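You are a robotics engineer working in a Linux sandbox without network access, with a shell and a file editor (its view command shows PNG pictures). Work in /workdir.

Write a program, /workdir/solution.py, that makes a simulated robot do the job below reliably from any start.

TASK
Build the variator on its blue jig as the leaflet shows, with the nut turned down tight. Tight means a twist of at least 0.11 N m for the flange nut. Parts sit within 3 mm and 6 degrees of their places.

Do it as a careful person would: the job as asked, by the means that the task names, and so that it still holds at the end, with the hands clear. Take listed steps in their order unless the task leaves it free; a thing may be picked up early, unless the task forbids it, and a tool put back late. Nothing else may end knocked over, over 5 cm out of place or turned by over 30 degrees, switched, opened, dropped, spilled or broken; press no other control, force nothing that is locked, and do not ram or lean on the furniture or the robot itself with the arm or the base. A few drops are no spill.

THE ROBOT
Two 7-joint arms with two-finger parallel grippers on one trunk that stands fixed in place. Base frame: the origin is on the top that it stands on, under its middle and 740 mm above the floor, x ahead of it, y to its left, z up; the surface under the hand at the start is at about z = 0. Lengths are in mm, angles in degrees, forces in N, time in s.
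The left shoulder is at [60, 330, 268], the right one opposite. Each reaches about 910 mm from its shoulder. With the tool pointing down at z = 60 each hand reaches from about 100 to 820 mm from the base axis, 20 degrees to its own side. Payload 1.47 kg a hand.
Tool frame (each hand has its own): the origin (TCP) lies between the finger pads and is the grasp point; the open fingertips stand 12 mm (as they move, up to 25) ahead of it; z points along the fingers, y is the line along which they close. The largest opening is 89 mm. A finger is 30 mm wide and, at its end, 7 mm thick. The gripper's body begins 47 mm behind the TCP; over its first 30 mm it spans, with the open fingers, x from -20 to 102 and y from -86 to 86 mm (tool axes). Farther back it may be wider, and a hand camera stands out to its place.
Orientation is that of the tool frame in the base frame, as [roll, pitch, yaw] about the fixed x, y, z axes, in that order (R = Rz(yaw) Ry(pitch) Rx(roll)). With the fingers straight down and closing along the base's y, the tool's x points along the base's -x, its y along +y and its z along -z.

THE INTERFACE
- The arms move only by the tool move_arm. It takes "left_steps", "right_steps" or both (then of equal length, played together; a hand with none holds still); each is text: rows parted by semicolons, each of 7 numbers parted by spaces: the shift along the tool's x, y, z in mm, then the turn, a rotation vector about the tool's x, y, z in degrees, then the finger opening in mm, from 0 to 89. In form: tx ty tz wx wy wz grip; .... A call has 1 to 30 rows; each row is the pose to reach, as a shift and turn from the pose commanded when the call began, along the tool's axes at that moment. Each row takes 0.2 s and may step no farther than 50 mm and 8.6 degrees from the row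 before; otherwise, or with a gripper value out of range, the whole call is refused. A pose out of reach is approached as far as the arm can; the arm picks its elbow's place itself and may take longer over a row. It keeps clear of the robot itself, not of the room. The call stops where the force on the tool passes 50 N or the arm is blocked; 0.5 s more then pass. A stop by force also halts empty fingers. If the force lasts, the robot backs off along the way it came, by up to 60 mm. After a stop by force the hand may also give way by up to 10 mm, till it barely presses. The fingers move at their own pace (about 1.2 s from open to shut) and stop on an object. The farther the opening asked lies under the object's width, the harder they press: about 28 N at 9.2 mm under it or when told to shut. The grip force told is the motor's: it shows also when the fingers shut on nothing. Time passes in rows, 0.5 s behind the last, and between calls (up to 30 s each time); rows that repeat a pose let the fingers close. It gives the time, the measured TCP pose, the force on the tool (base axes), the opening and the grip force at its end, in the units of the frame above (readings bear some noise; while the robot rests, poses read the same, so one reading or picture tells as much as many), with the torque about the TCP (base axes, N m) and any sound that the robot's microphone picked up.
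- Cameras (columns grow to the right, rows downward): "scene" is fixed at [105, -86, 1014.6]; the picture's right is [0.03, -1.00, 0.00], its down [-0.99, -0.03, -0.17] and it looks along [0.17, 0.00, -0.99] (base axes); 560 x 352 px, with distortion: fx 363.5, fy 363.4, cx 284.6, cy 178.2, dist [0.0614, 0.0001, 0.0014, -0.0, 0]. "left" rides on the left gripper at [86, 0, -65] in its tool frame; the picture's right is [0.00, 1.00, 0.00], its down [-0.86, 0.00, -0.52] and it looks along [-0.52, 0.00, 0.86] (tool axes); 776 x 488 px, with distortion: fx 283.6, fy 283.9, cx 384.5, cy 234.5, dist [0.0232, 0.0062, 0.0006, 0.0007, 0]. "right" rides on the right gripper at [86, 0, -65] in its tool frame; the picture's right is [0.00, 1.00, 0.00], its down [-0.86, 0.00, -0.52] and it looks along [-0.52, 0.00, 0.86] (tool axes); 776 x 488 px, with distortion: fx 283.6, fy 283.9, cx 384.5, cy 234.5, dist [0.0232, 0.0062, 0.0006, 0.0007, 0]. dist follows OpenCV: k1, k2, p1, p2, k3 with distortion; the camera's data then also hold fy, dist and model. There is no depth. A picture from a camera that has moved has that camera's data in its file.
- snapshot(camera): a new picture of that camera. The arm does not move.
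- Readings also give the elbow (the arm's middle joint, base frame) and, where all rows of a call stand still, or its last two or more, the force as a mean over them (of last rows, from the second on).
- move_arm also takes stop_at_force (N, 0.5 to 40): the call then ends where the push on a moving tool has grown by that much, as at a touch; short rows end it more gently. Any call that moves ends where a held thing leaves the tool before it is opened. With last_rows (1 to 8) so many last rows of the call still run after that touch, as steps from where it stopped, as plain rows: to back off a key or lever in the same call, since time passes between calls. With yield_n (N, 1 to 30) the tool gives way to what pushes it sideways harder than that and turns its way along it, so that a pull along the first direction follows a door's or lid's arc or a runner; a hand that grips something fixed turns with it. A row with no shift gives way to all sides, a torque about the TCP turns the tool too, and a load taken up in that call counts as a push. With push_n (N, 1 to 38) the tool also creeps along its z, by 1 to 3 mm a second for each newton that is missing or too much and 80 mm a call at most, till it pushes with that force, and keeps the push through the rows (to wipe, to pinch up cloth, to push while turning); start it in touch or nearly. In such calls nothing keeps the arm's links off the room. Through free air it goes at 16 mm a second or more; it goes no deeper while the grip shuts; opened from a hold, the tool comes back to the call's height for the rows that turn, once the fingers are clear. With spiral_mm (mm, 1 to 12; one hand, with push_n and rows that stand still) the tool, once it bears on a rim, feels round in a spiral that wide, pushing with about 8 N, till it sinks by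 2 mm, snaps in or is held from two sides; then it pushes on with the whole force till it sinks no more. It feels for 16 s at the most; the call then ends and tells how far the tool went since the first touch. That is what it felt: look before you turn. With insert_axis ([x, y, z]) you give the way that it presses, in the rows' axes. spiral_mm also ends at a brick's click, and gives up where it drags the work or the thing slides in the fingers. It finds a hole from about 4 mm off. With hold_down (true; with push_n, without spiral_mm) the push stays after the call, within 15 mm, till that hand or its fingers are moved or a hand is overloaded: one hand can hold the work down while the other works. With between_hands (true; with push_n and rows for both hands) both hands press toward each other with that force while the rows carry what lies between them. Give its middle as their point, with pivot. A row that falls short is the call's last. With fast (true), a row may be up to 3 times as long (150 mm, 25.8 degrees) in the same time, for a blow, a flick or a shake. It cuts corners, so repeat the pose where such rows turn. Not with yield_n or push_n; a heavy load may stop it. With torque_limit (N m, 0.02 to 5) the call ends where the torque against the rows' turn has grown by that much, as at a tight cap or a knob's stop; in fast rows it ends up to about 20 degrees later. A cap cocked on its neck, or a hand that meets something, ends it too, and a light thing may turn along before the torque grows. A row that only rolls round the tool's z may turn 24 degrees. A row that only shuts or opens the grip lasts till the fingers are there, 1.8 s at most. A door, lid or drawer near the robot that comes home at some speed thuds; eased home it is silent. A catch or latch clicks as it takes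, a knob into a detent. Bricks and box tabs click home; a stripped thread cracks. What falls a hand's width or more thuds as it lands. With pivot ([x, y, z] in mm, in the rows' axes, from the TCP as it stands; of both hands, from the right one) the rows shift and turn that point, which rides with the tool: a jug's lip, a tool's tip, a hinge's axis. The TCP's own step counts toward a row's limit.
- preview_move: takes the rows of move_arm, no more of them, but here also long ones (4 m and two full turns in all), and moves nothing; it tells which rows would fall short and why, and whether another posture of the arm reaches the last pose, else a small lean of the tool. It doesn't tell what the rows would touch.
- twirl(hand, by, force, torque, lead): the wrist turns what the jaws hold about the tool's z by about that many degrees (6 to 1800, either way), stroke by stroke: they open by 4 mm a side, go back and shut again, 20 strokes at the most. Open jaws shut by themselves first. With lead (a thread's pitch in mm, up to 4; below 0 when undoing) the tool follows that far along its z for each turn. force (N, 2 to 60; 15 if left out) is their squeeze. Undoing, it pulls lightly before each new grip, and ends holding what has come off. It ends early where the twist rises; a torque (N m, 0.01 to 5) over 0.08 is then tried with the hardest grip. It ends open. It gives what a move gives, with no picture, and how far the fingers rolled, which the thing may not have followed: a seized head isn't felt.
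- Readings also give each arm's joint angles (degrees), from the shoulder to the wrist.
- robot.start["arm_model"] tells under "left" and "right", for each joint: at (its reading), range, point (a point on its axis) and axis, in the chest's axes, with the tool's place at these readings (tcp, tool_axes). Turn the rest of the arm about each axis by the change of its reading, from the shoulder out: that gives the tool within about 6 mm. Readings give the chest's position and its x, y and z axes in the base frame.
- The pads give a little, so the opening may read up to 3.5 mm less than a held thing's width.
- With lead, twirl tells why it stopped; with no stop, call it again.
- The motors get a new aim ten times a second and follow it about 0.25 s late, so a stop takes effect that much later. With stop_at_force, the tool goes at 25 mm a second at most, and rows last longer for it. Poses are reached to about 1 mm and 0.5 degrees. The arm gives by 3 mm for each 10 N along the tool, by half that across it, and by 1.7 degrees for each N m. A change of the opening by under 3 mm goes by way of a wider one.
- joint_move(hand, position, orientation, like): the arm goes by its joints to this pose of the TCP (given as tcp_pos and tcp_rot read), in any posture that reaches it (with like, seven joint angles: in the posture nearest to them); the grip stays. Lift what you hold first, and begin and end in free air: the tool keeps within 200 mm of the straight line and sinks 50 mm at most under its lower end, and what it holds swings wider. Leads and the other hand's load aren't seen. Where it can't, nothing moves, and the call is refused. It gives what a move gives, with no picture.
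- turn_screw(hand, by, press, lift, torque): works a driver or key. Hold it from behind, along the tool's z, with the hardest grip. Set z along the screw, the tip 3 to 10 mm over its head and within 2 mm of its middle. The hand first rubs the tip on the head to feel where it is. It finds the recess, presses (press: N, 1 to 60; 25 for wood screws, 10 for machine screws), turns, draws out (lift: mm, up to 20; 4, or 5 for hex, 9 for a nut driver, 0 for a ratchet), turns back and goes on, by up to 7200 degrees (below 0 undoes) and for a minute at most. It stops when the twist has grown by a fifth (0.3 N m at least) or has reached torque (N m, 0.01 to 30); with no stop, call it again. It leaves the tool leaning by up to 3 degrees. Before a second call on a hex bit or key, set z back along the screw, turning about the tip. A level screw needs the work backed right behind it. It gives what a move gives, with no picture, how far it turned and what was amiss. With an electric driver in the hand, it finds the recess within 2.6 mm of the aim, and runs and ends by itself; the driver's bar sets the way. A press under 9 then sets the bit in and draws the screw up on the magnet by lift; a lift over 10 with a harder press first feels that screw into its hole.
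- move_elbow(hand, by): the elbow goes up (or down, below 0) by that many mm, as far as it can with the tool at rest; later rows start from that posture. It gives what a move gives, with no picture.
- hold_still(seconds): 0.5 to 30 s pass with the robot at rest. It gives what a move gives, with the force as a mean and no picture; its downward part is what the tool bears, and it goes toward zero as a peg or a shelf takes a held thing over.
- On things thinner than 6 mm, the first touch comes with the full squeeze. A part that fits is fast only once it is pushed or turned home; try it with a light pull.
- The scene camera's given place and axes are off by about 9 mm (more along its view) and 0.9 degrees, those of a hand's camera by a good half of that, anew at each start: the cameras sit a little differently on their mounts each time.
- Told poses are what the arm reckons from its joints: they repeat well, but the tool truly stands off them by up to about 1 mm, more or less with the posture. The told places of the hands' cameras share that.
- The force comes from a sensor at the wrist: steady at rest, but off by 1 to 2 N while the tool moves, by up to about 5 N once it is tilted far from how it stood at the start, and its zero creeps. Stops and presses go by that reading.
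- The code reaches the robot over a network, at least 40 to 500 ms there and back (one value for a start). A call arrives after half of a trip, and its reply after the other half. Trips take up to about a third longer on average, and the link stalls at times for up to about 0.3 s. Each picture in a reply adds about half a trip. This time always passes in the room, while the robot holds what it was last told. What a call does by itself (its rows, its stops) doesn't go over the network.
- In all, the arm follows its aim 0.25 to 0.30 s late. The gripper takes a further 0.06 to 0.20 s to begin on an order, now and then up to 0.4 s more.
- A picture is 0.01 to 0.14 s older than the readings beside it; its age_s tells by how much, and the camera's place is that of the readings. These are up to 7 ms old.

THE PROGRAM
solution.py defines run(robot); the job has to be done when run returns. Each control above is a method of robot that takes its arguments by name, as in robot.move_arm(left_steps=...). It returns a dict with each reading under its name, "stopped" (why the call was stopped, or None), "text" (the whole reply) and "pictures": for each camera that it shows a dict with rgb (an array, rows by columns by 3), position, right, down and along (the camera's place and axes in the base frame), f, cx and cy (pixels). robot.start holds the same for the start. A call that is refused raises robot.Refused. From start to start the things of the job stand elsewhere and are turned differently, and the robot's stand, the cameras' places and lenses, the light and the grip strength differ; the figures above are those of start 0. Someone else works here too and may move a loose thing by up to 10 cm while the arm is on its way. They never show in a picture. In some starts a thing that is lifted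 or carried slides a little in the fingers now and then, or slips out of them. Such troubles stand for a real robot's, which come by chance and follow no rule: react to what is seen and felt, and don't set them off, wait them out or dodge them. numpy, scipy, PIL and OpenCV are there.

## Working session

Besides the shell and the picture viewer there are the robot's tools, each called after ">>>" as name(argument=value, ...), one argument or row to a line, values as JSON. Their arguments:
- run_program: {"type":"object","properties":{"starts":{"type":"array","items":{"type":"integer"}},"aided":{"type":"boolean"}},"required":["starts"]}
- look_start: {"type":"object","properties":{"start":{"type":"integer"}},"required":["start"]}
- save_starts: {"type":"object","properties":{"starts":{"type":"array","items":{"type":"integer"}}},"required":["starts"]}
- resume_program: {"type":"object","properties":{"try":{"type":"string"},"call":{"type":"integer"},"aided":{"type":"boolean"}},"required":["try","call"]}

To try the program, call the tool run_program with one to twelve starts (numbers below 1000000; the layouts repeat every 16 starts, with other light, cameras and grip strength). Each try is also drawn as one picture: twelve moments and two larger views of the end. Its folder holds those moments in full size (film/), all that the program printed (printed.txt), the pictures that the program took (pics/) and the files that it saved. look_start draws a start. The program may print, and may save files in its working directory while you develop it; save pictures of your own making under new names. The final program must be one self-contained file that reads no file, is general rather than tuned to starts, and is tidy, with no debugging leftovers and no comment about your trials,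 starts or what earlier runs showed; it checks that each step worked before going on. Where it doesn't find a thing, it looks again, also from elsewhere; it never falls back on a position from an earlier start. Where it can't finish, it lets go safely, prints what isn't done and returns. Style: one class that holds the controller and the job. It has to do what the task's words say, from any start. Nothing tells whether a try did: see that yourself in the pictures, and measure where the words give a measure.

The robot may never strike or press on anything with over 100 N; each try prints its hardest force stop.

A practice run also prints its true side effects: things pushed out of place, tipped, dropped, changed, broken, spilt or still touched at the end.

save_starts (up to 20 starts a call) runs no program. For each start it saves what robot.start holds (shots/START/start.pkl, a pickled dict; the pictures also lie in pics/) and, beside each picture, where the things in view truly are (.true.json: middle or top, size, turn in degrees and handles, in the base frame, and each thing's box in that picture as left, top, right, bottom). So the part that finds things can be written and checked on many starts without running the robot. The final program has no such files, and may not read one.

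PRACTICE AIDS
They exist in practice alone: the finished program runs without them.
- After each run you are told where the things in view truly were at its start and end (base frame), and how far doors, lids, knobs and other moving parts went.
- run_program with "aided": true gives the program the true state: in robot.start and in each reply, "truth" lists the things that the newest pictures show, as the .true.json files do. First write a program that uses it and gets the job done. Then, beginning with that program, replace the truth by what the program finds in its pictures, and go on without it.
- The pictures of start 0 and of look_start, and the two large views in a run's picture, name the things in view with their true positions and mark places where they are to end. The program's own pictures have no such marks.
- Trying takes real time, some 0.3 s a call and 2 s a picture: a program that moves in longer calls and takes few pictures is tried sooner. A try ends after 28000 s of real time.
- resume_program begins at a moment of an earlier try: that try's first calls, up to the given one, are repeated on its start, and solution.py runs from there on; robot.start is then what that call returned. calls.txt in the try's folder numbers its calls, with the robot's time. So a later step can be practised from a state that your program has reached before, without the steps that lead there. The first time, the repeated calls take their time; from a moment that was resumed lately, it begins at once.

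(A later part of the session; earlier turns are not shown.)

```bash
cd /workdir; cat > dev/base.py <<'EOF'
import numpy as np, cv2, pickle
from scipy.spatial.transform import Rotation as Rot

def rpy(a): return Rot.from_euler('xyz', a, degrees=True).as_matrix()
def rv(v): return Rot.from_rotvec(np.asarray(v,float), degrees=True).as_matrix()
def down(yaw, lean=0.0):
    # yaw: heading that the camera looks toward; lean: tool z tilts toward the heading
    return rv([0,0,yaw]) @ rv([0,-lean,0]) @ np.diag([-1.,1,-1])

class B:
    def __init__(s, robot):
        s.r=robot; s.last=robot.start; s.grip={h:robot.start[h+'_grip_width'] for h in ('left','right')}
        s.n=0
    def pose(s,h): return np.array(s.last[h+'_tcp_pos'],float), rpy(s.last[h+'_tcp_rot'])
    def rows(s,h,p,R,grip,step=40,astep=8,hold=1):
        p0,R0=s.pose(h)
        d=R0.T@(np.array(p,float)-p0); w=Rot.from_matrix(R0.T@R).as_rotvec(degrees=True)
        n=int(max(1,np.ceil(np.linalg.norm(d)/step),np.ceil(np.linalg.norm(w)/astep)))
        return [list(d*k/n)+list(w*k/n)+[grip] for k in list(range(1,n+1))+[n]*hold]
    def go(s,h,p,R=None,grip=None,step=40,astep=8,hold=1,**kw):
        if grip is None: grip=min(89,s.grip[h])
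        s.grip[h]=grip
        if R is None: R=s.pose(h)[1]
        while True:
            rows=s.rows(h,p,R,grip,step,astep,hold)
            s.last=s.r.move_arm(**{h+'_steps':'; '.join(' '.join('%.3f'%x for x in r) for r in rows[:30])},**kw)
            if len(rows)<=30 or s.last['stopped']: break
        q,Q=s.pose(h)
        print(h,'go',np.round(p,1),'err',np.round(q-p,2),np.round(Rot.from_matrix(Q@R.T).as_rotvec(degrees=True),2),'F',s.last[h+'_wrist_force'],'w',s.last[h+'_grip_width'],s.last[h+'_finger_force'],'t',s.last['t'],s.last['stopped'],list(s.last.get('pictures',{})))
        return s.last
    def snap(s,c,name=None):
        r=s.r.snapshot(camera=c)
        p=r['pictures'][c]
        s.n+=1
        d=dict(p); d['tcp']={h:(s.last[h+'_tcp_pos'],s.last[h+'_tcp_rot']) for h in('left','right')}; d['truth']=r.get('truth')
        pickle.dump(d,open('%s.pkl'%(name or 'snap%03d'%s.n),'wb'))
        return p
    def cam_to(s,h,c,R,**kw):
        return s.go(h,np.array(c)-R@np.array([86,0,-65.]),R,**kw)
EOF
cat > dev/e1.py <<'EOF'
def run(robot):
    b=B(robot)
    b.go('left',[300,330,300],down(0))
    print(b.last['text']); print(list(b.last))
    r=robot.snapshot(camera='right'); print(r['text'], list(r))
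    for y in (-60,-180,-300):
        b.cam_to('right',[460,y,330],down(0,40)); b.snap('right')
    for y in (-40,-130,-230,-320):
        b.cam_to('right',[470,y,200],down(0,35)); b.snap('right')
    for y in (-320,-230,-130,-40):
        b.cam_to('right',[510,y,290],down(0,35)); b.snap('right')
    print(b.last['text'])
EOF
cat dev/base.py dev/e1.py > solution.py
```

```text
(no output)
```

>>> run_program(
  starts=[0],
  aided=true,
)

```text
start 0: the program ran to its end; ended at 30 s after 24 calls; force stops 0; side effects: none; picture: runs/002_start0/film.png
truly, at the start (base frame, mm): spacer ring middle [501.0, -219.0, 3.0], turned -85.0 degrees; pulley bush middle [158.0, -43.0, 20.0], turned 163.0 degrees; pulley half middle [321.0, 7.0, 17.0], turned 178.0 degrees; ramp plate middle [396.0, 153.0, 11.0], turned 160.0 degrees; roller weight middle [235.0, -252.0, 9.0], turned 58.0 degrees; roller weight middle [236.0, -14.0, 9.0], turned 68.0 degrees; roller weight middle [202.0, -73.0, 9.0], turned -58.0 degrees; roller weight middle [469.0, -47.0, 9.0], turned -96.0 degrees; roller weight middle [450.0, -108.0, 9.0], turned -166.0 degrees; roller weight middle [305.0, -236.0, 9.0], turned -65.0 degrees; slide guide middle [360.0, -447.0, 9.0], turned -143.0 degrees; slide guide middle [423.0, -216.0, 9.0], turned 149.0 degrees; thick washer middle [393.0, -153.0, 2.0], turned 68.0 degrees; flange nut middle [424.0, 25.0, 7.0], turned -86.0 degrees; variator leaflet middle [640.0, -179.0, 133.0], turned -91.0 degrees; grooved batten middle [340.0, -380.0, 7.0], turned -90.0 degrees
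truly, at the end (base frame, mm): spacer ring middle [501.0, -219.0, 3.0], turned -85.0 degrees; pulley bush middle [158.0, -43.0, 20.0], turned 163.0 degrees; pulley half middle [321.0, 7.0, 17.0], turned 178.0 degrees; ramp plate middle [396.0, 153.0, 11.0], turned 160.0 degrees; roller weight middle [235.0, -252.0, 9.0], turned 58.0 degrees; roller weight middle [236.0, -14.0, 9.0], turned 68.0 degrees; roller weight middle [202.0, -73.0, 9.0], turned -58.0 degrees; roller weight middle [469.0, -47.0, 9.0], turned -96.0 degrees; roller weight middle [450.0, -108.0, 9.0], turned -166.0 degrees; slide guide middle [423.0, -216.0, 9.0], turned 149.0 degrees; thick washer middle [393.0, -153.0, 2.0], turned 68.0 degrees; flange nut middle [424.0, 25.0, 7.0], turned -86.0 degrees; variator leaflet middle [640.0, -179.0, 133.0], turned -91.0 degrees; sleeve nut middle [310.0, 328.0, 18.0], turned -56.0 degrees; sleeve nut middle [270.0, 328.0, 18.0], turned -73.0 degrees; sleeve nut middle [350.0, 328.0, 18.0], turned -39.0 degrees
_pos', 'left_tcp_rot', 'left_wrist_force', 'left_ft_torque', 'left_grip_width', 'left_finger_force', 'left_joint angles', 'left_elbow', 'right_tcp_pos', 'right_tcp_rot', 'right_wrist_force', 'right_ft_torque', 'right_grip_width', 'right_finger_force', 'right_joint angles', 'right_elbow', "left joints allow a turn about the tool's z of", 'chest position', 'chest axes', 'truth', 'pictures']
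taken ['stopped', 'text', 'taken', 'truth', 'pictures']
right go [567.7 -60.  335.5] err [-0.36  0.6   0.51] [ 0.23 -0.   -0.01] F [0.0, 0.2, 0.3] w 88.7 0.1 t 6.3 None []
right go [ 567.7 -180.   335.5] err [-0.06 -1.1  -0.59] [-0.23 -0.1   0.01] F [0.1, 0.1, -0.2] w 88.7 0.0 t 8.6 None []
right go [ 567.7 -300.   335.5] err [0.14 0.5  0.81] [-0.23 -0.1   0.11] F [-0.1, 0.1, -0.2] w 88.7 0.0 t 10.8 None []
right go [577.7 -40.  196.1] err [0.87 0.5  0.72] [ 0.16  0.1  -0.29] F [0.2, 0.1, -0.2] w 88.7 0.1 t 13.9 None []
right go [ 577.7 -130.   196.1] err [-0.93 -0.3  -0.18] [0.16 0.   0.31] F [0.2, 0.1, 0.0] w 88.7 0.0 t 16.2 None []
right go [ 577.7 -230.   196.1] err [0.17 0.4  0.52] [0.08 0.   0.16] F [0.1, 0.1, -0.2] w 88.7 0.1 t 18.3 None []
right go [ 577.7 -320.   196.1] err [-0.83  0.    0.12] [ 0.  -0.  -0.2] F [0.1, 0.4, 0.1] w 88.7 0.0 t 20.7 None []
right go [ 617.7 -320.   286.1] err [ 0.47  0.3  -0.38] [ 0.  -0.  -0.2] F [0.1, 0.1, -0.1] w 88.7 0.0 t 22.8 None []
right go [ 617.7 -230.   286.1] err [-0.03 -0.3   0.22] [ 0.  -0.   0.2] F [-0.1, 0.1, 0.1] w 88.7 0.1 t 25.0 None []
right go [ 617.7 -130.   286.1] err [ 0.37  0.1  -0.88] [-0.08  0.2  -0.16] F [0.4, 0.0, 0.0] w 88.7 0.0 t 27.2 None []
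right go [617.7 -40.  286.1] err [-0.13 -0.2   0.12] [-0.08 -0.2   0.24] F [-0.1, 0.1, 0.0] w 88.7 0.1 t 29.5 None []
t: 29.5
left_tcp_pos: [299.9, 329.5, 299.5]
left_tcp_rot: [-179.9, 0.0, 180.0]
left_wrist_force: [-0.1, -0.3, 0.7]
left_ft_torque: [0.04, -0.02, 0.0]
left_grip_width: 88.7
left_finger_force: 0.1
left_joint angles: [13.3, -49.3, -8.8, 143.8, -6.6, 85.1, -171.8]
left_elbow: [-121.0, 381.2, 498.9]
right_tcp_pos: [617.6, -40.2, 286.2]
right_tcp_rot: [-179.9, 35.2, -179.7]
right_wrist_force: [-0.1, 0.1, 0.0]
right_ft_torque: [-0.02, -0.01, -0.02]
right_grip_width: 88.7
right_finger_force: 0.1
right_joint angles: [87.6, 18.2, -61.5, 108.8, -3.2, 31.5, -146.2]
right_elbow: [111.2, -216.9, 538.9]
right joints allow a turn about the tool's z of: [360.0, -40.0]
chest position: [0.1, -0.1, 268.0]
chest axes: [[1.0, 0.0, 0.0], [0.0, 1.0, 0.0], [0.0, 0.0, 1.0]]
```

```bash
cd /workdir; ls runs/002_start0 runs/002_start0/pics; cat runs/002_start0/calls.txt | cut -c1-200 | head; python3 -c "
import cv2,numpy as np,pickle
ims=[cv2.cvtColor(cv2.rotate(pickle.load(open(f'runs/002_start0/snap{i:03d}.pkl','rb'))['rgb'],cv2.ROTATE_180),cv2.COLOR_RGB2BGR) for i in range(1,12)]
cv2.imwrite('dev/a.png',np.vstack([np.hstack(ims[3:5]),np.hstack(ims[5:7])]))
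cv2.imwrite('dev/b.png',np.vstack([np.hstack(ims[7:9]),np.hstack(ims[9:11])]))
cv2.imwrite('dev/c.png',cv2.resize(ims[1],None,fx=2,fy=2,interpolation=cv2.INTER_CUBIC))
"
```

```text
runs/002_start0:
calls.txt
film
film.png
pics
printed.txt
snap001.pkl
snap002.pkl
snap003.pkl
snap004.pkl
snap005.pkl
snap006.pkl
snap007.pkl
snap008.pkl
snap009.pkl
snap010.pkl
snap011.pkl
solution.py

runs/002_start0/pics:
000_left.json
000_left.png
000_right.json
000_right.png
000_scene.json
000_scene.png
002_right.json
002_right.png
005_right.json
005_right.png
007_right.json
007_right.png
009_right.json
009_right.png
012_right.json
012_right.png
014_right.json
014_right.png
016_right.json
016_right.png
019_right.json
019_right.png
021_right.json
021_right.png
023_right.json
023_right.png
026_right.json
026_right.png
028_right.json
028_right.png
1 3.1 s move_arm
2 3.5 s snapshot
3 6.3 s move_arm
4 6.6 s snapshot
5 8.6 s move_arm
6 9.0 s snapshot
7 10.8 s move_arm
8 11.1 s snapshot
9 13.9 s move_arm
10 14.2 s snapshot
```

View /workdir/dev/c.png

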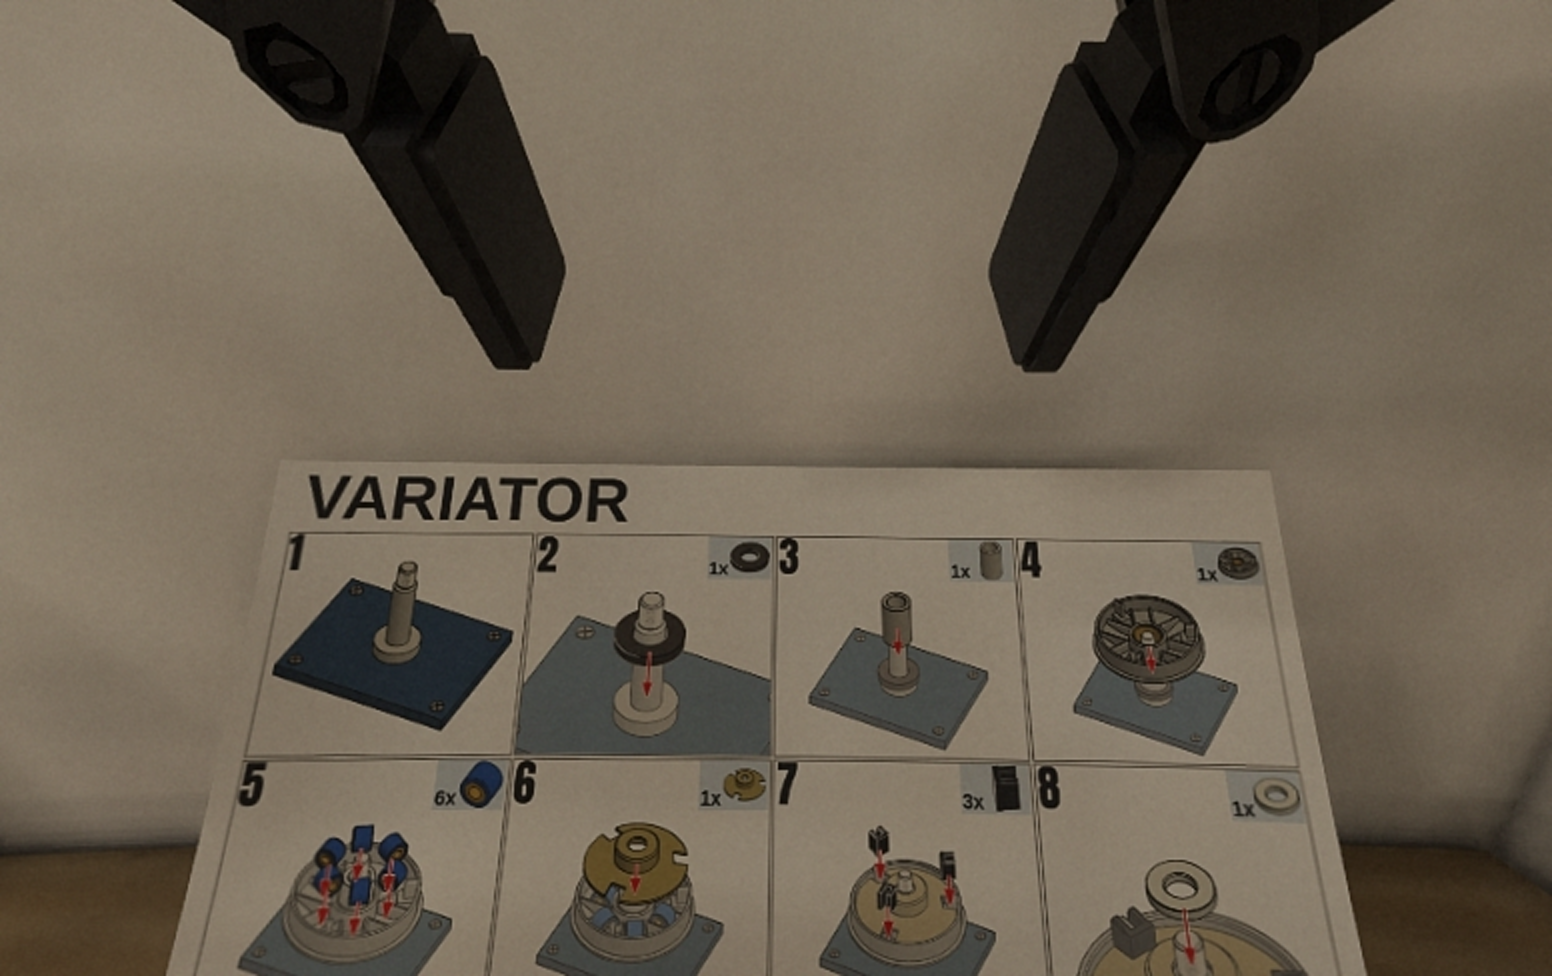

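View /workdir/dev/a.png

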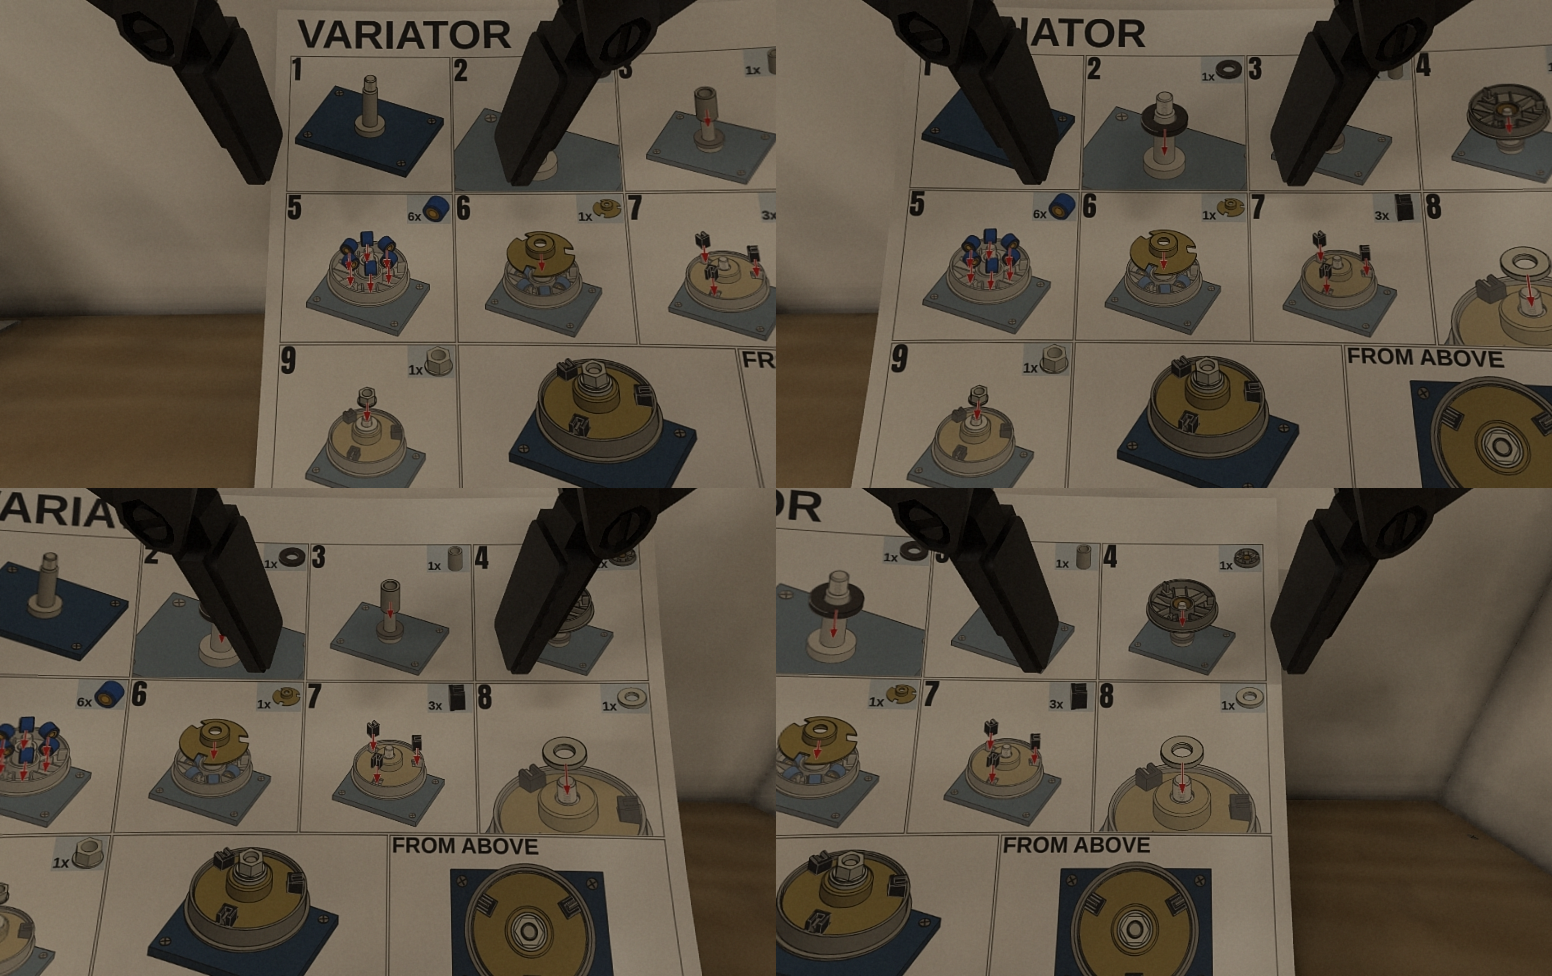

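```bash
cd /workdir; cat > dev/geo.py <<'EOF'
import numpy as np, cv2, pickle, json
def load(f):
    if f.endswith('.pkl'): return pickle.load(open(f,'rb'))
    d=json.load(open(f[:-4]+'.json')); d={k:(np.array(v) if isinstance(v,list) else v) for k,v in d.items()}
    d['rgb']=cv2.imread(f)[:,:,::-1].copy(); return d
def K(p): return np.array([[p['f'],0,p['cx']],[0,p['fy'],p['cy']],[0,0,1]])
def Rc(p): return np.array([p['right'],p['down'],p['along']])
def proj(p,X):
    X=np.asarray(X,float); c=(X-p['position'])@Rc(p).T
    x=c[...,0]/c[...,2]; y=c[...,1]/c[...,2]; k1,k2,p1,p2,k3=p['dist']; r=x*x+y*y
    g=1+r*(k1+r*(k2+r*k3))
    return np.stack([p['f']*(x*g+2*p1*x*y+p2*(r+2*x*x))+p['cx'],p['fy']*(y*g+p1*(r+2*y*y)+2*p2*x*y)+p['cy']],-1)
def ray(p,uv):
    n=cv2.undistortPoints(np.array(uv,float).reshape(-1,1,2),K(p),np.array(p['dist'])).reshape(-1,2)
    d=np.c_[n,np.ones(len(n))]@Rc(p); return d/np.linalg.norm(d,axis=1,keepdims=True)
def onz(p,uv,z):
    d=ray(p,uv); return p['position']+d*((z-p['position'][2])/d[:,2:3])
def tri(obs):
    A=np.zeros((3,3));b=np.zeros(3)
    for p,uv in obs:
        d=ray(p,uv)[0]; M=np.eye(3)-np.outer(d,d); A+=M; b+=M@p['position']
    return np.linalg.solve(A,b)
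def ortho(p,c,half,s,u=(0,-1,0),v=(-1,0,0)):
    n=int(2*half*s); a=(np.arange(n)-(n-1)/2)/s
    X=np.array(c,float)+a[None,:,None]*np.array(u,float)+a[:,None,None]*np.array(v,float)
    m=proj(p,X).astype(np.float32)
    return cv2.remap(p['rgb'],m[...,0],m[...,1],cv2.INTER_CUBIC)
def gam(im,g=0.6,hi=None):
    im=im.astype(np.float32); hi=hi or np.percentile(im,99.7)
    return (np.clip(im/hi,0,1)**g*255).astype(np.uint8)
def save(f,im): cv2.imwrite(f,np.ascontiguousarray(im[:,:,::-1]))
def grid(ims,n):
    h=max(i.shape[0] for i in ims); w=max(i.shape[1] for i in ims)
    ims=[np.pad(i,((0,h-i.shape[0]),(0,w-i.shape[1]),(0,0))) for i in ims]
    while len(ims)%n: ims.append(ims[0]*0)
    return np.vstack([np.hstack(ims[i:i+n]) for i in range(0,len(ims),n)])
def zoom(p,c,half,n=400):
    # virtual pinhole view centred on point c, upright
    d=np.array(c,float)-p['position']; d/=np.linalg.norm(d)
    u=np.cross(d,[0,0,1.]) if abs(d[2])<0.985 else np.cross(d,[1.,0,0])
    u/=np.linalg.norm(u); v=np.cross(d,u)
    return ortho(p,c,half,n/2/half,u,v)
EOF
cd dev; python3 -c "
from geo import *
P=lambda i:load(f'../runs/002_start0/snap{i:03d}.pkl')
f=lambda u,v:(775-u,487-v)
# panel corners
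print(tri([(P(4),f(455,192)),(P(5),f(1081-776,191))]))
print(tri([(P(4),f(459,343)),(P(5),f(1075-776,341))]))
print(tri([(P(6),f(478,680-488)),(P(7),f(1097-776,680-488))]))
print(tri([(P(6),f(388,835-488)),(P(7),f(999-776,835-488))]))
print(tri([(P(6),f(308,544-488)),(P(7),f(932-776,544-488))]))
"
```

```text
[639.77191609 -77.44765267 164.80894619]
[595.93845207 -77.01694174  89.65219569]
[ 635.37893013 -279.18779413  165.52844559]
[ 593.95055428 -227.13112792   88.31717061]
[ 679.90597261 -178.21784934  237.7491121 ]
```

```bash
cd /workdir; cat > dev/e2.py <<'EOF'
def run(robot):
    b=B(robot)
    b.go('left',[300,380,300],down(0))
    n=np.array([-0.866,0.015,0.5])
    def P(y,z): return np.array([639.8+(z-164.8)/1.732+(y+77)*0.0175,y,z])
    b.cam_to('right',[460,-330,260],down(0,55))
    for nm,y,z in (('p4',-330,201),('p8',-330,127),('p7',-229,127),('p6',-128,127),('p5',-27,127),('fin',-150,50),('abv',-305,50)):
        b.cam_to('right',P(y,z)+n*100,down(0,55)); b.snap('right',nm)
    b.go('right',[420,-250,220],down(0))
    def orbit(nm,X,yaws,zt,off,lean=0):
        for yaw in yaws:
            R=down(yaw,lean); hd=np.array([np.cos(np.radians(yaw)),np.sin(np.radians(yaw)),0])
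            c=np.array([X[0],X[1],0])-hd*off
            p=c-R@np.array([86,0,-65.]); p[2]=zt
            b.go('right',p,R); b.snap('right','%s_%d_%d_%d'%(nm,yaw,off,lean))
    def up(): 
        p,R=b.pose('right'); p[2]=150; b.go('right',p,R)
    b.go('right',[400,7,150],down(0))
    orbit('pul',[321,7],[0,-60,-120,-180],60,10)
    orbit('pul',[321,7],[-180,-120,-60,0],60,70)
    up()
    orbit('ramp',[396,153],[0,-90],50,10)
    orbit('ramp',[396,153],[-90,-45,0],50,70)
    up()
    orbit('jig',[305,-145],[0,-90],115,10)
    orbit('jig',[305,-145],[-90,0],115,130)
    up()
    orbit('guide',[423,-216],[-31,-121,-211],40,0)
    orbit('guide',[423,-216],[-211,-166,-121,-76,-31],40,70)
    up()
    orbit('nut',[424,25],[-31],40,0)
    orbit('nut',[424,25],[-31,-60],40,70)
    up()
    print(robot.preview_move(right_steps='0 0 0 0 0 100 89; 500 0 0 0 0 100 89; 0 0 0 0 0 -100 89'))
EOF
cat dev/base.py dev/e2.py > solution.py
```

```text
(no output)
```

>>> run_program(
  starts=[0],
  aided=true,
)

```text
start 0: the program ran to its end; ended at 119 s after 80 calls; force stops 0; side effects: pressed on window with the arm or base; picture: runs/003_start0/film.png
truly, at the start (base frame, mm): spacer ring middle [501.0, -219.0, 3.0], turned -85.0 degrees; pulley bush middle [158.0, -43.0, 20.0], turned 163.0 degrees; pulley half middle [321.0, 7.0, 17.0], turned 178.0 degrees; ramp plate middle [396.0, 153.0, 11.0], turned 160.0 degrees; roller weight middle [235.0, -252.0, 9.0], turned 58.0 degrees; roller weight middle [236.0, -14.0, 9.0], turned 68.0 degrees; roller weight middle [202.0, -73.0, 9.0], turned -58.0 degrees; roller weight middle [469.0, -47.0, 9.0], turned -96.0 degrees; roller weight middle [450.0, -108.0, 9.0], turned -166.0 degrees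; roller weight middle [305.0, -236.0, 9.0], turned -65.0 degrees; slide guide middle [360.0, -447.0, 9.0], turned -143.0 degrees; slide guide middle [423.0, -216.0, 9.0], turned 149.0 degrees; thick washer middle [393.0, -153.0, 2.0], turned 68.0 degrees; flange nut middle [424.0, 25.0, 7.0], turned -86.0 degrees; variator leaflet middle [640.0, -179.0, 133.0], turned -91.0 degrees; grooved batten middle [340.0, -380.0, 7.0], turned -90.0 degrees
truly, at the end (base frame, mm): spacer ring middle [501.0, -219.0, 3.0], turned -85.0 degrees; pulley bush middle [158.0, -43.0, 20.0], turned 163.0 degrees; pulley half middle [321.0, 7.0, 17.0], turned 178.0 degrees; ramp plate middle [396.0, 153.0, 11.0], turned 160.0 degrees; roller weight middle [235.0, -252.0, 9.0], turned 58.0 degrees; roller weight middle [236.0, -14.0, 9.0], turned 68.0 degrees; roller weight middle [202.0, -73.0, 9.0], turned -58.0 degrees; roller weight middle [469.0, -47.0, 9.0], turned -96.0 degrees; roller weight middle [450.0, -108.0, 9.0], turned -166.0 degrees; roller weight middle [305.0, -236.0, 9.0], turned -65.0 degrees; slide guide middle [360.0, -447.0, 9.0], turned -143.0 degrees; slide guide middle [423.0, -216.0, 9.0], turned 149.0 degrees; slide guide middle [154.0, -113.0, 9.0], turned 63.0 degrees; thick washer middle [393.0, -153.0, 2.0], turned 68.0 degrees; flange nut middle [424.0, 25.0, 7.0], turned -86.0 degrees; variator leaflet middle [640.0, -179.0, 133.0], turned -91.0 degrees
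 other arm; short by 223.0 mm and 0.0 degrees; another posture of the arm reaches the last pose)', 'right hand would fall short': 'row 2, 3 (row 2: the arm would meet the other arm; short by 223.0 mm and 0.0 degrees; another posture of the arm reaches the last pose)', 'truth': [{'name': 'spacer ring', 'centre': [501.0, -219.0, 3.0], 'size': [34.0, 34.0, 6.0], 'yaw': -85.0, 'tilt': 0, 'foot_top_z': [0.0, 6.0]}, {'name': 'pulley bush', 'centre': [158.0, -43.0, 20.0], 'size': [24.0, 24.0, 40.0], 'yaw': 163.0, 'tilt': 0, 'foot_top_z': [0.0, 40.0]}, {'name': 'pulley half', 'centre': [321.0, 7.0, 17.0], 'size': [100.0, 100.0, 33.0], 'yaw': 178.0, 'tilt': 0, 'foot_top_z': [0.0, 33.0]}, {'name': 'ramp plate', 'centre': [396.0, 153.0, 11.0], 'size': [86.0, 85.0, 21.0], 'yaw': 160.0, 'tilt': 0, 'foot_top_z': [0.0, 21.0]}, {'name': 'roller weight', 'centre': [235.0, -252.0, 9.0], 'size': [18.0, 14.0, 18.0], 'yaw': 58.0, 'tilt': 0, 'foot_top_z': [0.0, 18.0]}, {'name': 'roller weight', 'centre': [236.0, -14.0, 9.0], 'size': [18.0, 14.0, 18.0], 'yaw': 68.0, 'tilt': 0, 'foot_top_z': [0.0, 18.0]}, {'name': 'roller weight', 'centre': [202.0, -73.0, 9.0], 'size': [18.0, 14.0, 18.0], 'yaw': -58.0, 'tilt': 0, 'foot_top_z': [0.0, 18.0]}, {'name': 'roller weight', 'centre': [469.0, -47.0, 9.0], 'size': [18.0, 14.0, 18.0], 'yaw': -96.0, 'tilt': 0, 'foot_top_z': [0.0, 18.0]}, {'name': 'roller weight', 'centre': [450.0, -108.0, 9.0], 'size': [18.0, 14.0, 18.0], 'yaw': -166.0, 'tilt': 0, 'foot_top_z': [0.0, 18.0]}, {'name': 'roller weight', 'centre': [305.0, -236.0, 9.0], 'size': [18.0, 14.0, 18.0], 'yaw': -65.0, 'tilt': 0, 'foot_top_z': [0.0, 18.0]}, {'name': 'slide guide', 'centre': [360.0, -447.0, 9.0], 'size': [12.0, 12.0, 18.0], 'yaw': -143.0, 'tilt': 0, 'foot_top_z': [0.0, 18.0]}, {'name':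 'slide guide', 'centre': [423.0, -216.0, 9.0], 'size': [12.0, 12.0, 18.0], 'yaw': 149.0, 'tilt': 0, 'foot_top_z': [0.0, 18.0]}, {'name': 'thick washer', 'centre': [393.0, -153.0, 2.0], 'size': [28.0, 28.0, 4.0], 'yaw': 68.0, 'tilt': 0, 'foot_top_z': [0.0, 5.0]}, {'name': 'flange nut', 'centre': [424.0, 25.0, 7.0], 'size': [24.0, 24.0, 13.0], 'yaw': -86.0, 'tilt': 0, 'foot_top_z': [0.0, 13.0]}, {'name': 'variator leaflet', 'centre': [640.0, -179.0, 133.0], 'size': [420.0, 193.0, 265.0], 'yaw': -91.0, 'tilt': 0, 'foot_top_z': [0.0, 265.0]}, {'name': 'head washer', 'centre': [310.0, 374.0, 15.0], 'size': [17.0, 17.0, 2.0], 'yaw': -90.0, 'tilt': 0, 'foot_top_z': [14.0, 16.0]}], 'pictures': {}}
```

```bash
cd /workdir; cut -c1-170 runs/003_start0/printed.txt | head -60; cd dev; python3 -c "
from geo import *
def P(y,z): return np.array([639.8+(z-164.8)/1.732+(y+77)*0.0175,y,z])
ims=[]
for nm,y,z in (('p4',-330,201),('p8',-330,127),('p7',-229,127),('p6',-128,127),('p5',-27,127),('fin',-150,50),('abv',-305,50)):
    p=load(f'../runs/003_start0/{nm}.pkl')
    ims.append(gam(ortho(p,P(y,z),52,7.5,(0.0175,-1,0),(-.5,0,-.866))[60:-60],0.7))
save('a.png',grid(ims[:4],2)); save('b.png',grid(ims[4:],2))
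"
```

```text
left go [300 380 300] err [ 0.   0.  -0.3] [-0.1  0.  -0. ] F [0.0, -0.2, 0.1] w 88.7 0.2 t 3.5 None []
right go [ 562.6 -330.   293.2] err [-126.07   28.1    20.34] [-0.27 35.2  -0.09] F [0.1, 0.1, -0.1] w 88.7 0.1 t 6.8 stopped in row 5 (right hand): the arm was blocked (
right go [ 672.2 -328.5  284.2] err [ 0.15  0.4  -0.56] [-0.17  0.2   0.05] F [0.0, 0.2, 0.1] w 88.7 0.0 t 9.1 None []
right go [ 629.5 -328.5  210.2] err [ 0.38 -0.1   0.44] [ 0.4   0.1  -0.03] F [0.1, 0.4, 0.0] w 88.7 0.2 t 11.2 None []
right go [ 631.3 -227.5  210.2] err [-0.69  0.4  -0.56] [-0.11 -0.4  -0.06] F [0.1, 0.0, 0.1] w 88.7 0.1 t 13.4 None []
right go [ 633.1 -126.5  210.2] err [-0.26 -0.8  -0.06] [-0.06  0.1  -0.08] F [0.2, 0.1, -0.1] w 88.7 0.1 t 15.5 None []
right go [634.8 -25.5 210.2] err [ 0.38  0.7  -0.06] [0.  0.2 0. ] F [0.3, 0.1, 0.1] w 88.7 0.1 t 17.7 None []
right go [ 588.2 -148.5  133.2] err [ 0.19 -0.8   0.14] [ 0.06 -0.1   0.18] F [0.2, 0.0, -0.1] w 88.7 0.0 t 20.0 None []
right go [ 585.5 -303.5  133.2] err [-0.   -0.1   0.14] [ 0.06 -0.1  -0.02] F [0.0, 0.1, 0.0] w 88.7 0.0 t 22.6 None []
right go [ 420 -250  220] err [165.6 -51.4 -86.3] [ -0.39 -55.01   0.81] F [0.1, -0.2, -0.1] w 88.7 0.0 t 25.9 stopped in row 1 (right hand): the arm was blocked (forearm
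right go [400   7 150] err [ 0.2  0.3 -0.4] [-0.1 -0.2 -0. ] F [0.3, 0.0, -0.1] w 88.7 0.0 t 28.9 None []
right go [397.   7.  60.] err [-0.6 -0.5 -0.5] [ 0.   0.2 -0.1] F [0.2, 0.0, -0.1] w 88.7 0.1 t 30.6 None []
right go [359.  -58.8  60. ] err [0.1  0.32 0.2 ] [-0.  0. -0.] F [0.0, 0.2, -0.2] w 88.7 0.1 t 33.8 None []
right go [283.  -58.8  60. ] err [ 0.1  -0.18  0.7 ] [-0.1  -0.17 -0.  ] F [0.2, 0.0, 0.0] w 88.7 0.1 t 36.9 None []
right go [245.   7.  60.] err [-0.7  0.2 -0.4] [-0.   0.1 -0. ] F [0.5, -0.1, -0.1] w 88.7 0.0 t 40.1 None []
right go [305.   7.  60.] err [ 0.4 -0.1  0.1] [-0.1  0.1  0.1] F [0.2, 0.0, 0.0] w 88.7 0.2 t 42.0 None []
right go [313.   -6.9  60. ] err [-0.1  -0.34  0.1 ] [ 0.17 -0.1   0.2 ] F [0.2, -0.1, 0.1] w 88.7 0.0 t 45.2 None []
right go [329.   -6.9  60. ] err [ 0.5   0.26 -0.1 ] [ 0.17  0.1  -0.  ] F [0.5, 0.0, 0.1] w 88.7 0.0 t 48.4 None []
right go [337.   7.  60.] err [-0.1 -0.3  0.5] [-0.1  0.1 -0.3] F [0.1, 0.2, -0.1] w 88.7 0.1 t 51.5 None []
right go [336.9   6.7 150. ] err [ 0.2 -0.1 -0.4] [-0.   0.  -0.1] F [0.2, 0.2, -0.2] w 88.7 0.2 t 53.7 None []
right go [472. 153.  50.] err [-0.9  0.7 -0.2] [-0.1 -0.2  0.2] F [0.0, 0.0, 0.0] w 88.7 0.1 t 55.9 None []
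right go [396.  77.  50.] err [-0.3  0.1  0.7] [-0.1 -0.   0.2] F [0.2, 0.0, 0.0] w 88.7 0.1 t 60.0 None []
right go [396. 137.  50.] err [0.1 0.7 0.5] [ 0.2  0.1 -0.2] F [0.3, 0.4, 0.0] w 88.7 0.1 t 61.9 None []
right go [407.3 141.7  50. ] err [ 0.29 -0.79 -0.4 ] [-0.    0.14  0.  ] F [0.2, 0.2, -0.1] w 88.7 0.1 t 64.6 None []
right go [412. 153.  50.] err [ 0.9 -0.3  0.6] [-0.1 -0.   0. ] F [0.4, -0.4, 0.0] w 88.7 0.0 t 67.3 None []
right go [412.9 152.7 150. ] err [-1.1 -0.3 -0.4] [ 0.2 -0.2 -0.1] F [0.5, 0.1, -0.2] w 88.7 0.1 t 69.5 None []
right go [ 381. -145.  115.] err [0.5 0.4 0.3] [ 0.1 -0.1 -0.1] F [0.2, 0.3, 0.0] w 88.7 0.1 t 72.1 None []
right go [ 305. -221.  115.] err [ 0.1 -0.7 -0.1] [-0.4  0.1  0.3] F [0.4, 0.2, -0.3] w 88.7 0.1 t 76.0 None []
right go [ 305. -101.  115.] err [0.4 0.8 1.2] [ 0.1  0.1 -0.1] F [0.0, 0.0, -0.3] w 88.7 0.2 t 78.6 None []
right go [ 261. -145.  115.] err [ 0.3 -0.5 -0.6] [ 0.2  0.1 -0.2] F [0.0, 0.3, 0.0] w 88.7 0.2 t 82.6 None []
right go [ 261.3 -145.5  150. ] err [-1.2  0.  -0.1] [ 0.1 -0.1 -0.1] F [0.1, -0.1, -0.1] w 88.7 0.1 t 84.3 None []
right go [ 496.7 -260.3   40. ] err [1.18 0.59 0.3 ] [-0.36 -0.02  0.4 ] F [-0.2, 0.1, -0.3] w 88.7 0.1 t 87.0 None []
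right go [ 378.7 -289.7   40. ] err [-0.11  0.92  0.3 ] [ 0.21 -0.24 -0.3 ] F [0.2, 0.2, 0.0] w 88.7 0.1 t 91.0 None []
right go [ 349.3 -171.7   40. ] err [ 0.02 -0.19 -0.3 ] [0.19 0.12 0.2 ] F [0.0, 0.0, -0.1] w 88.7 0.1 t 94.9 None []
right go [ 409.3 -207.8   40. ] err [ 0.51 -0.14  0.  ] [-0.29  0.29  0.2 ] F [0.3, 0.1, -0.2] w 88.7 0.0 t 96.8 None []
right go [ 407.5 -219.9   40. ] err [-0.68 -0.33  0.  ] [ 0.14 -0.17 -0.3 ] F [0.0, -0.2, 0.0] w 88.7 0.1 t 99.6 None []
right go [ 414.8 -229.7   40. ] err [ 0.04 -0.09  0.2 ] [0.  0.  0.1] F [0.2, 0.1, -0.1] w 88.7 0.0 t 102.3 None []
right go [ 426.9 -231.5   40. ] err [ 0.13 -0.08 -0.1 ] [-0.12  0.07 -0.1 ] F [0.2, 0.0, 0.3] w 88.7 0.1 t 105.0 None []
right go [ 436.7 -224.2   40. ] err [-0.01  0.54  0.4 ] [0.05 0.09 0.2 ] F [0.3, 0.3, 0.2] w 88.7 0.0 t 107.7 None []
right go [ 436.7 -223.7  150. ] err [-0.8  0.1 -0.5] [ 0.12 -0.19 -0.1 ] F [0.2, 0.2, 0.0] w 88.7 0.0 t 110.0 None []
right go [497.7 -19.3  40. ] err [-0.42 -1.21 -0.4 ] [-0.05 -0.09  0.1 ] F [0.2, 0.3, -0.1] w 88.7 0.0 t 112.2 None []
right go [437.7  16.8  40. ] err [0.29 0.74 0.4 ] [-0.03  0.14  0.  ] F [0.5, -0.1, -0.1] w 88.7 0.1 t 114.2 None []
right go [432.   11.1  40. ] err [ 0.7   0.76 -0.2 ] [ 0.17  0.1  -0.  ] F [0.1, -0.2, 0.0] w 88.7 0.0 t 116.6 None []
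right go [432.7  11.9 150. ] err [-0.8 -0.4 -0.1] [-0.21 -0.24 -0.1 ] F [0.2, 0.0, -0.1] w 88.7 0.1 t 118.7 None []
{'stopped': None, 'text': 'right hand would fall short: row 2, 3 (row 2: the arm would meet the other arm; short by 223.0 mm and 0.0 degrees; another posture of the arm r
```

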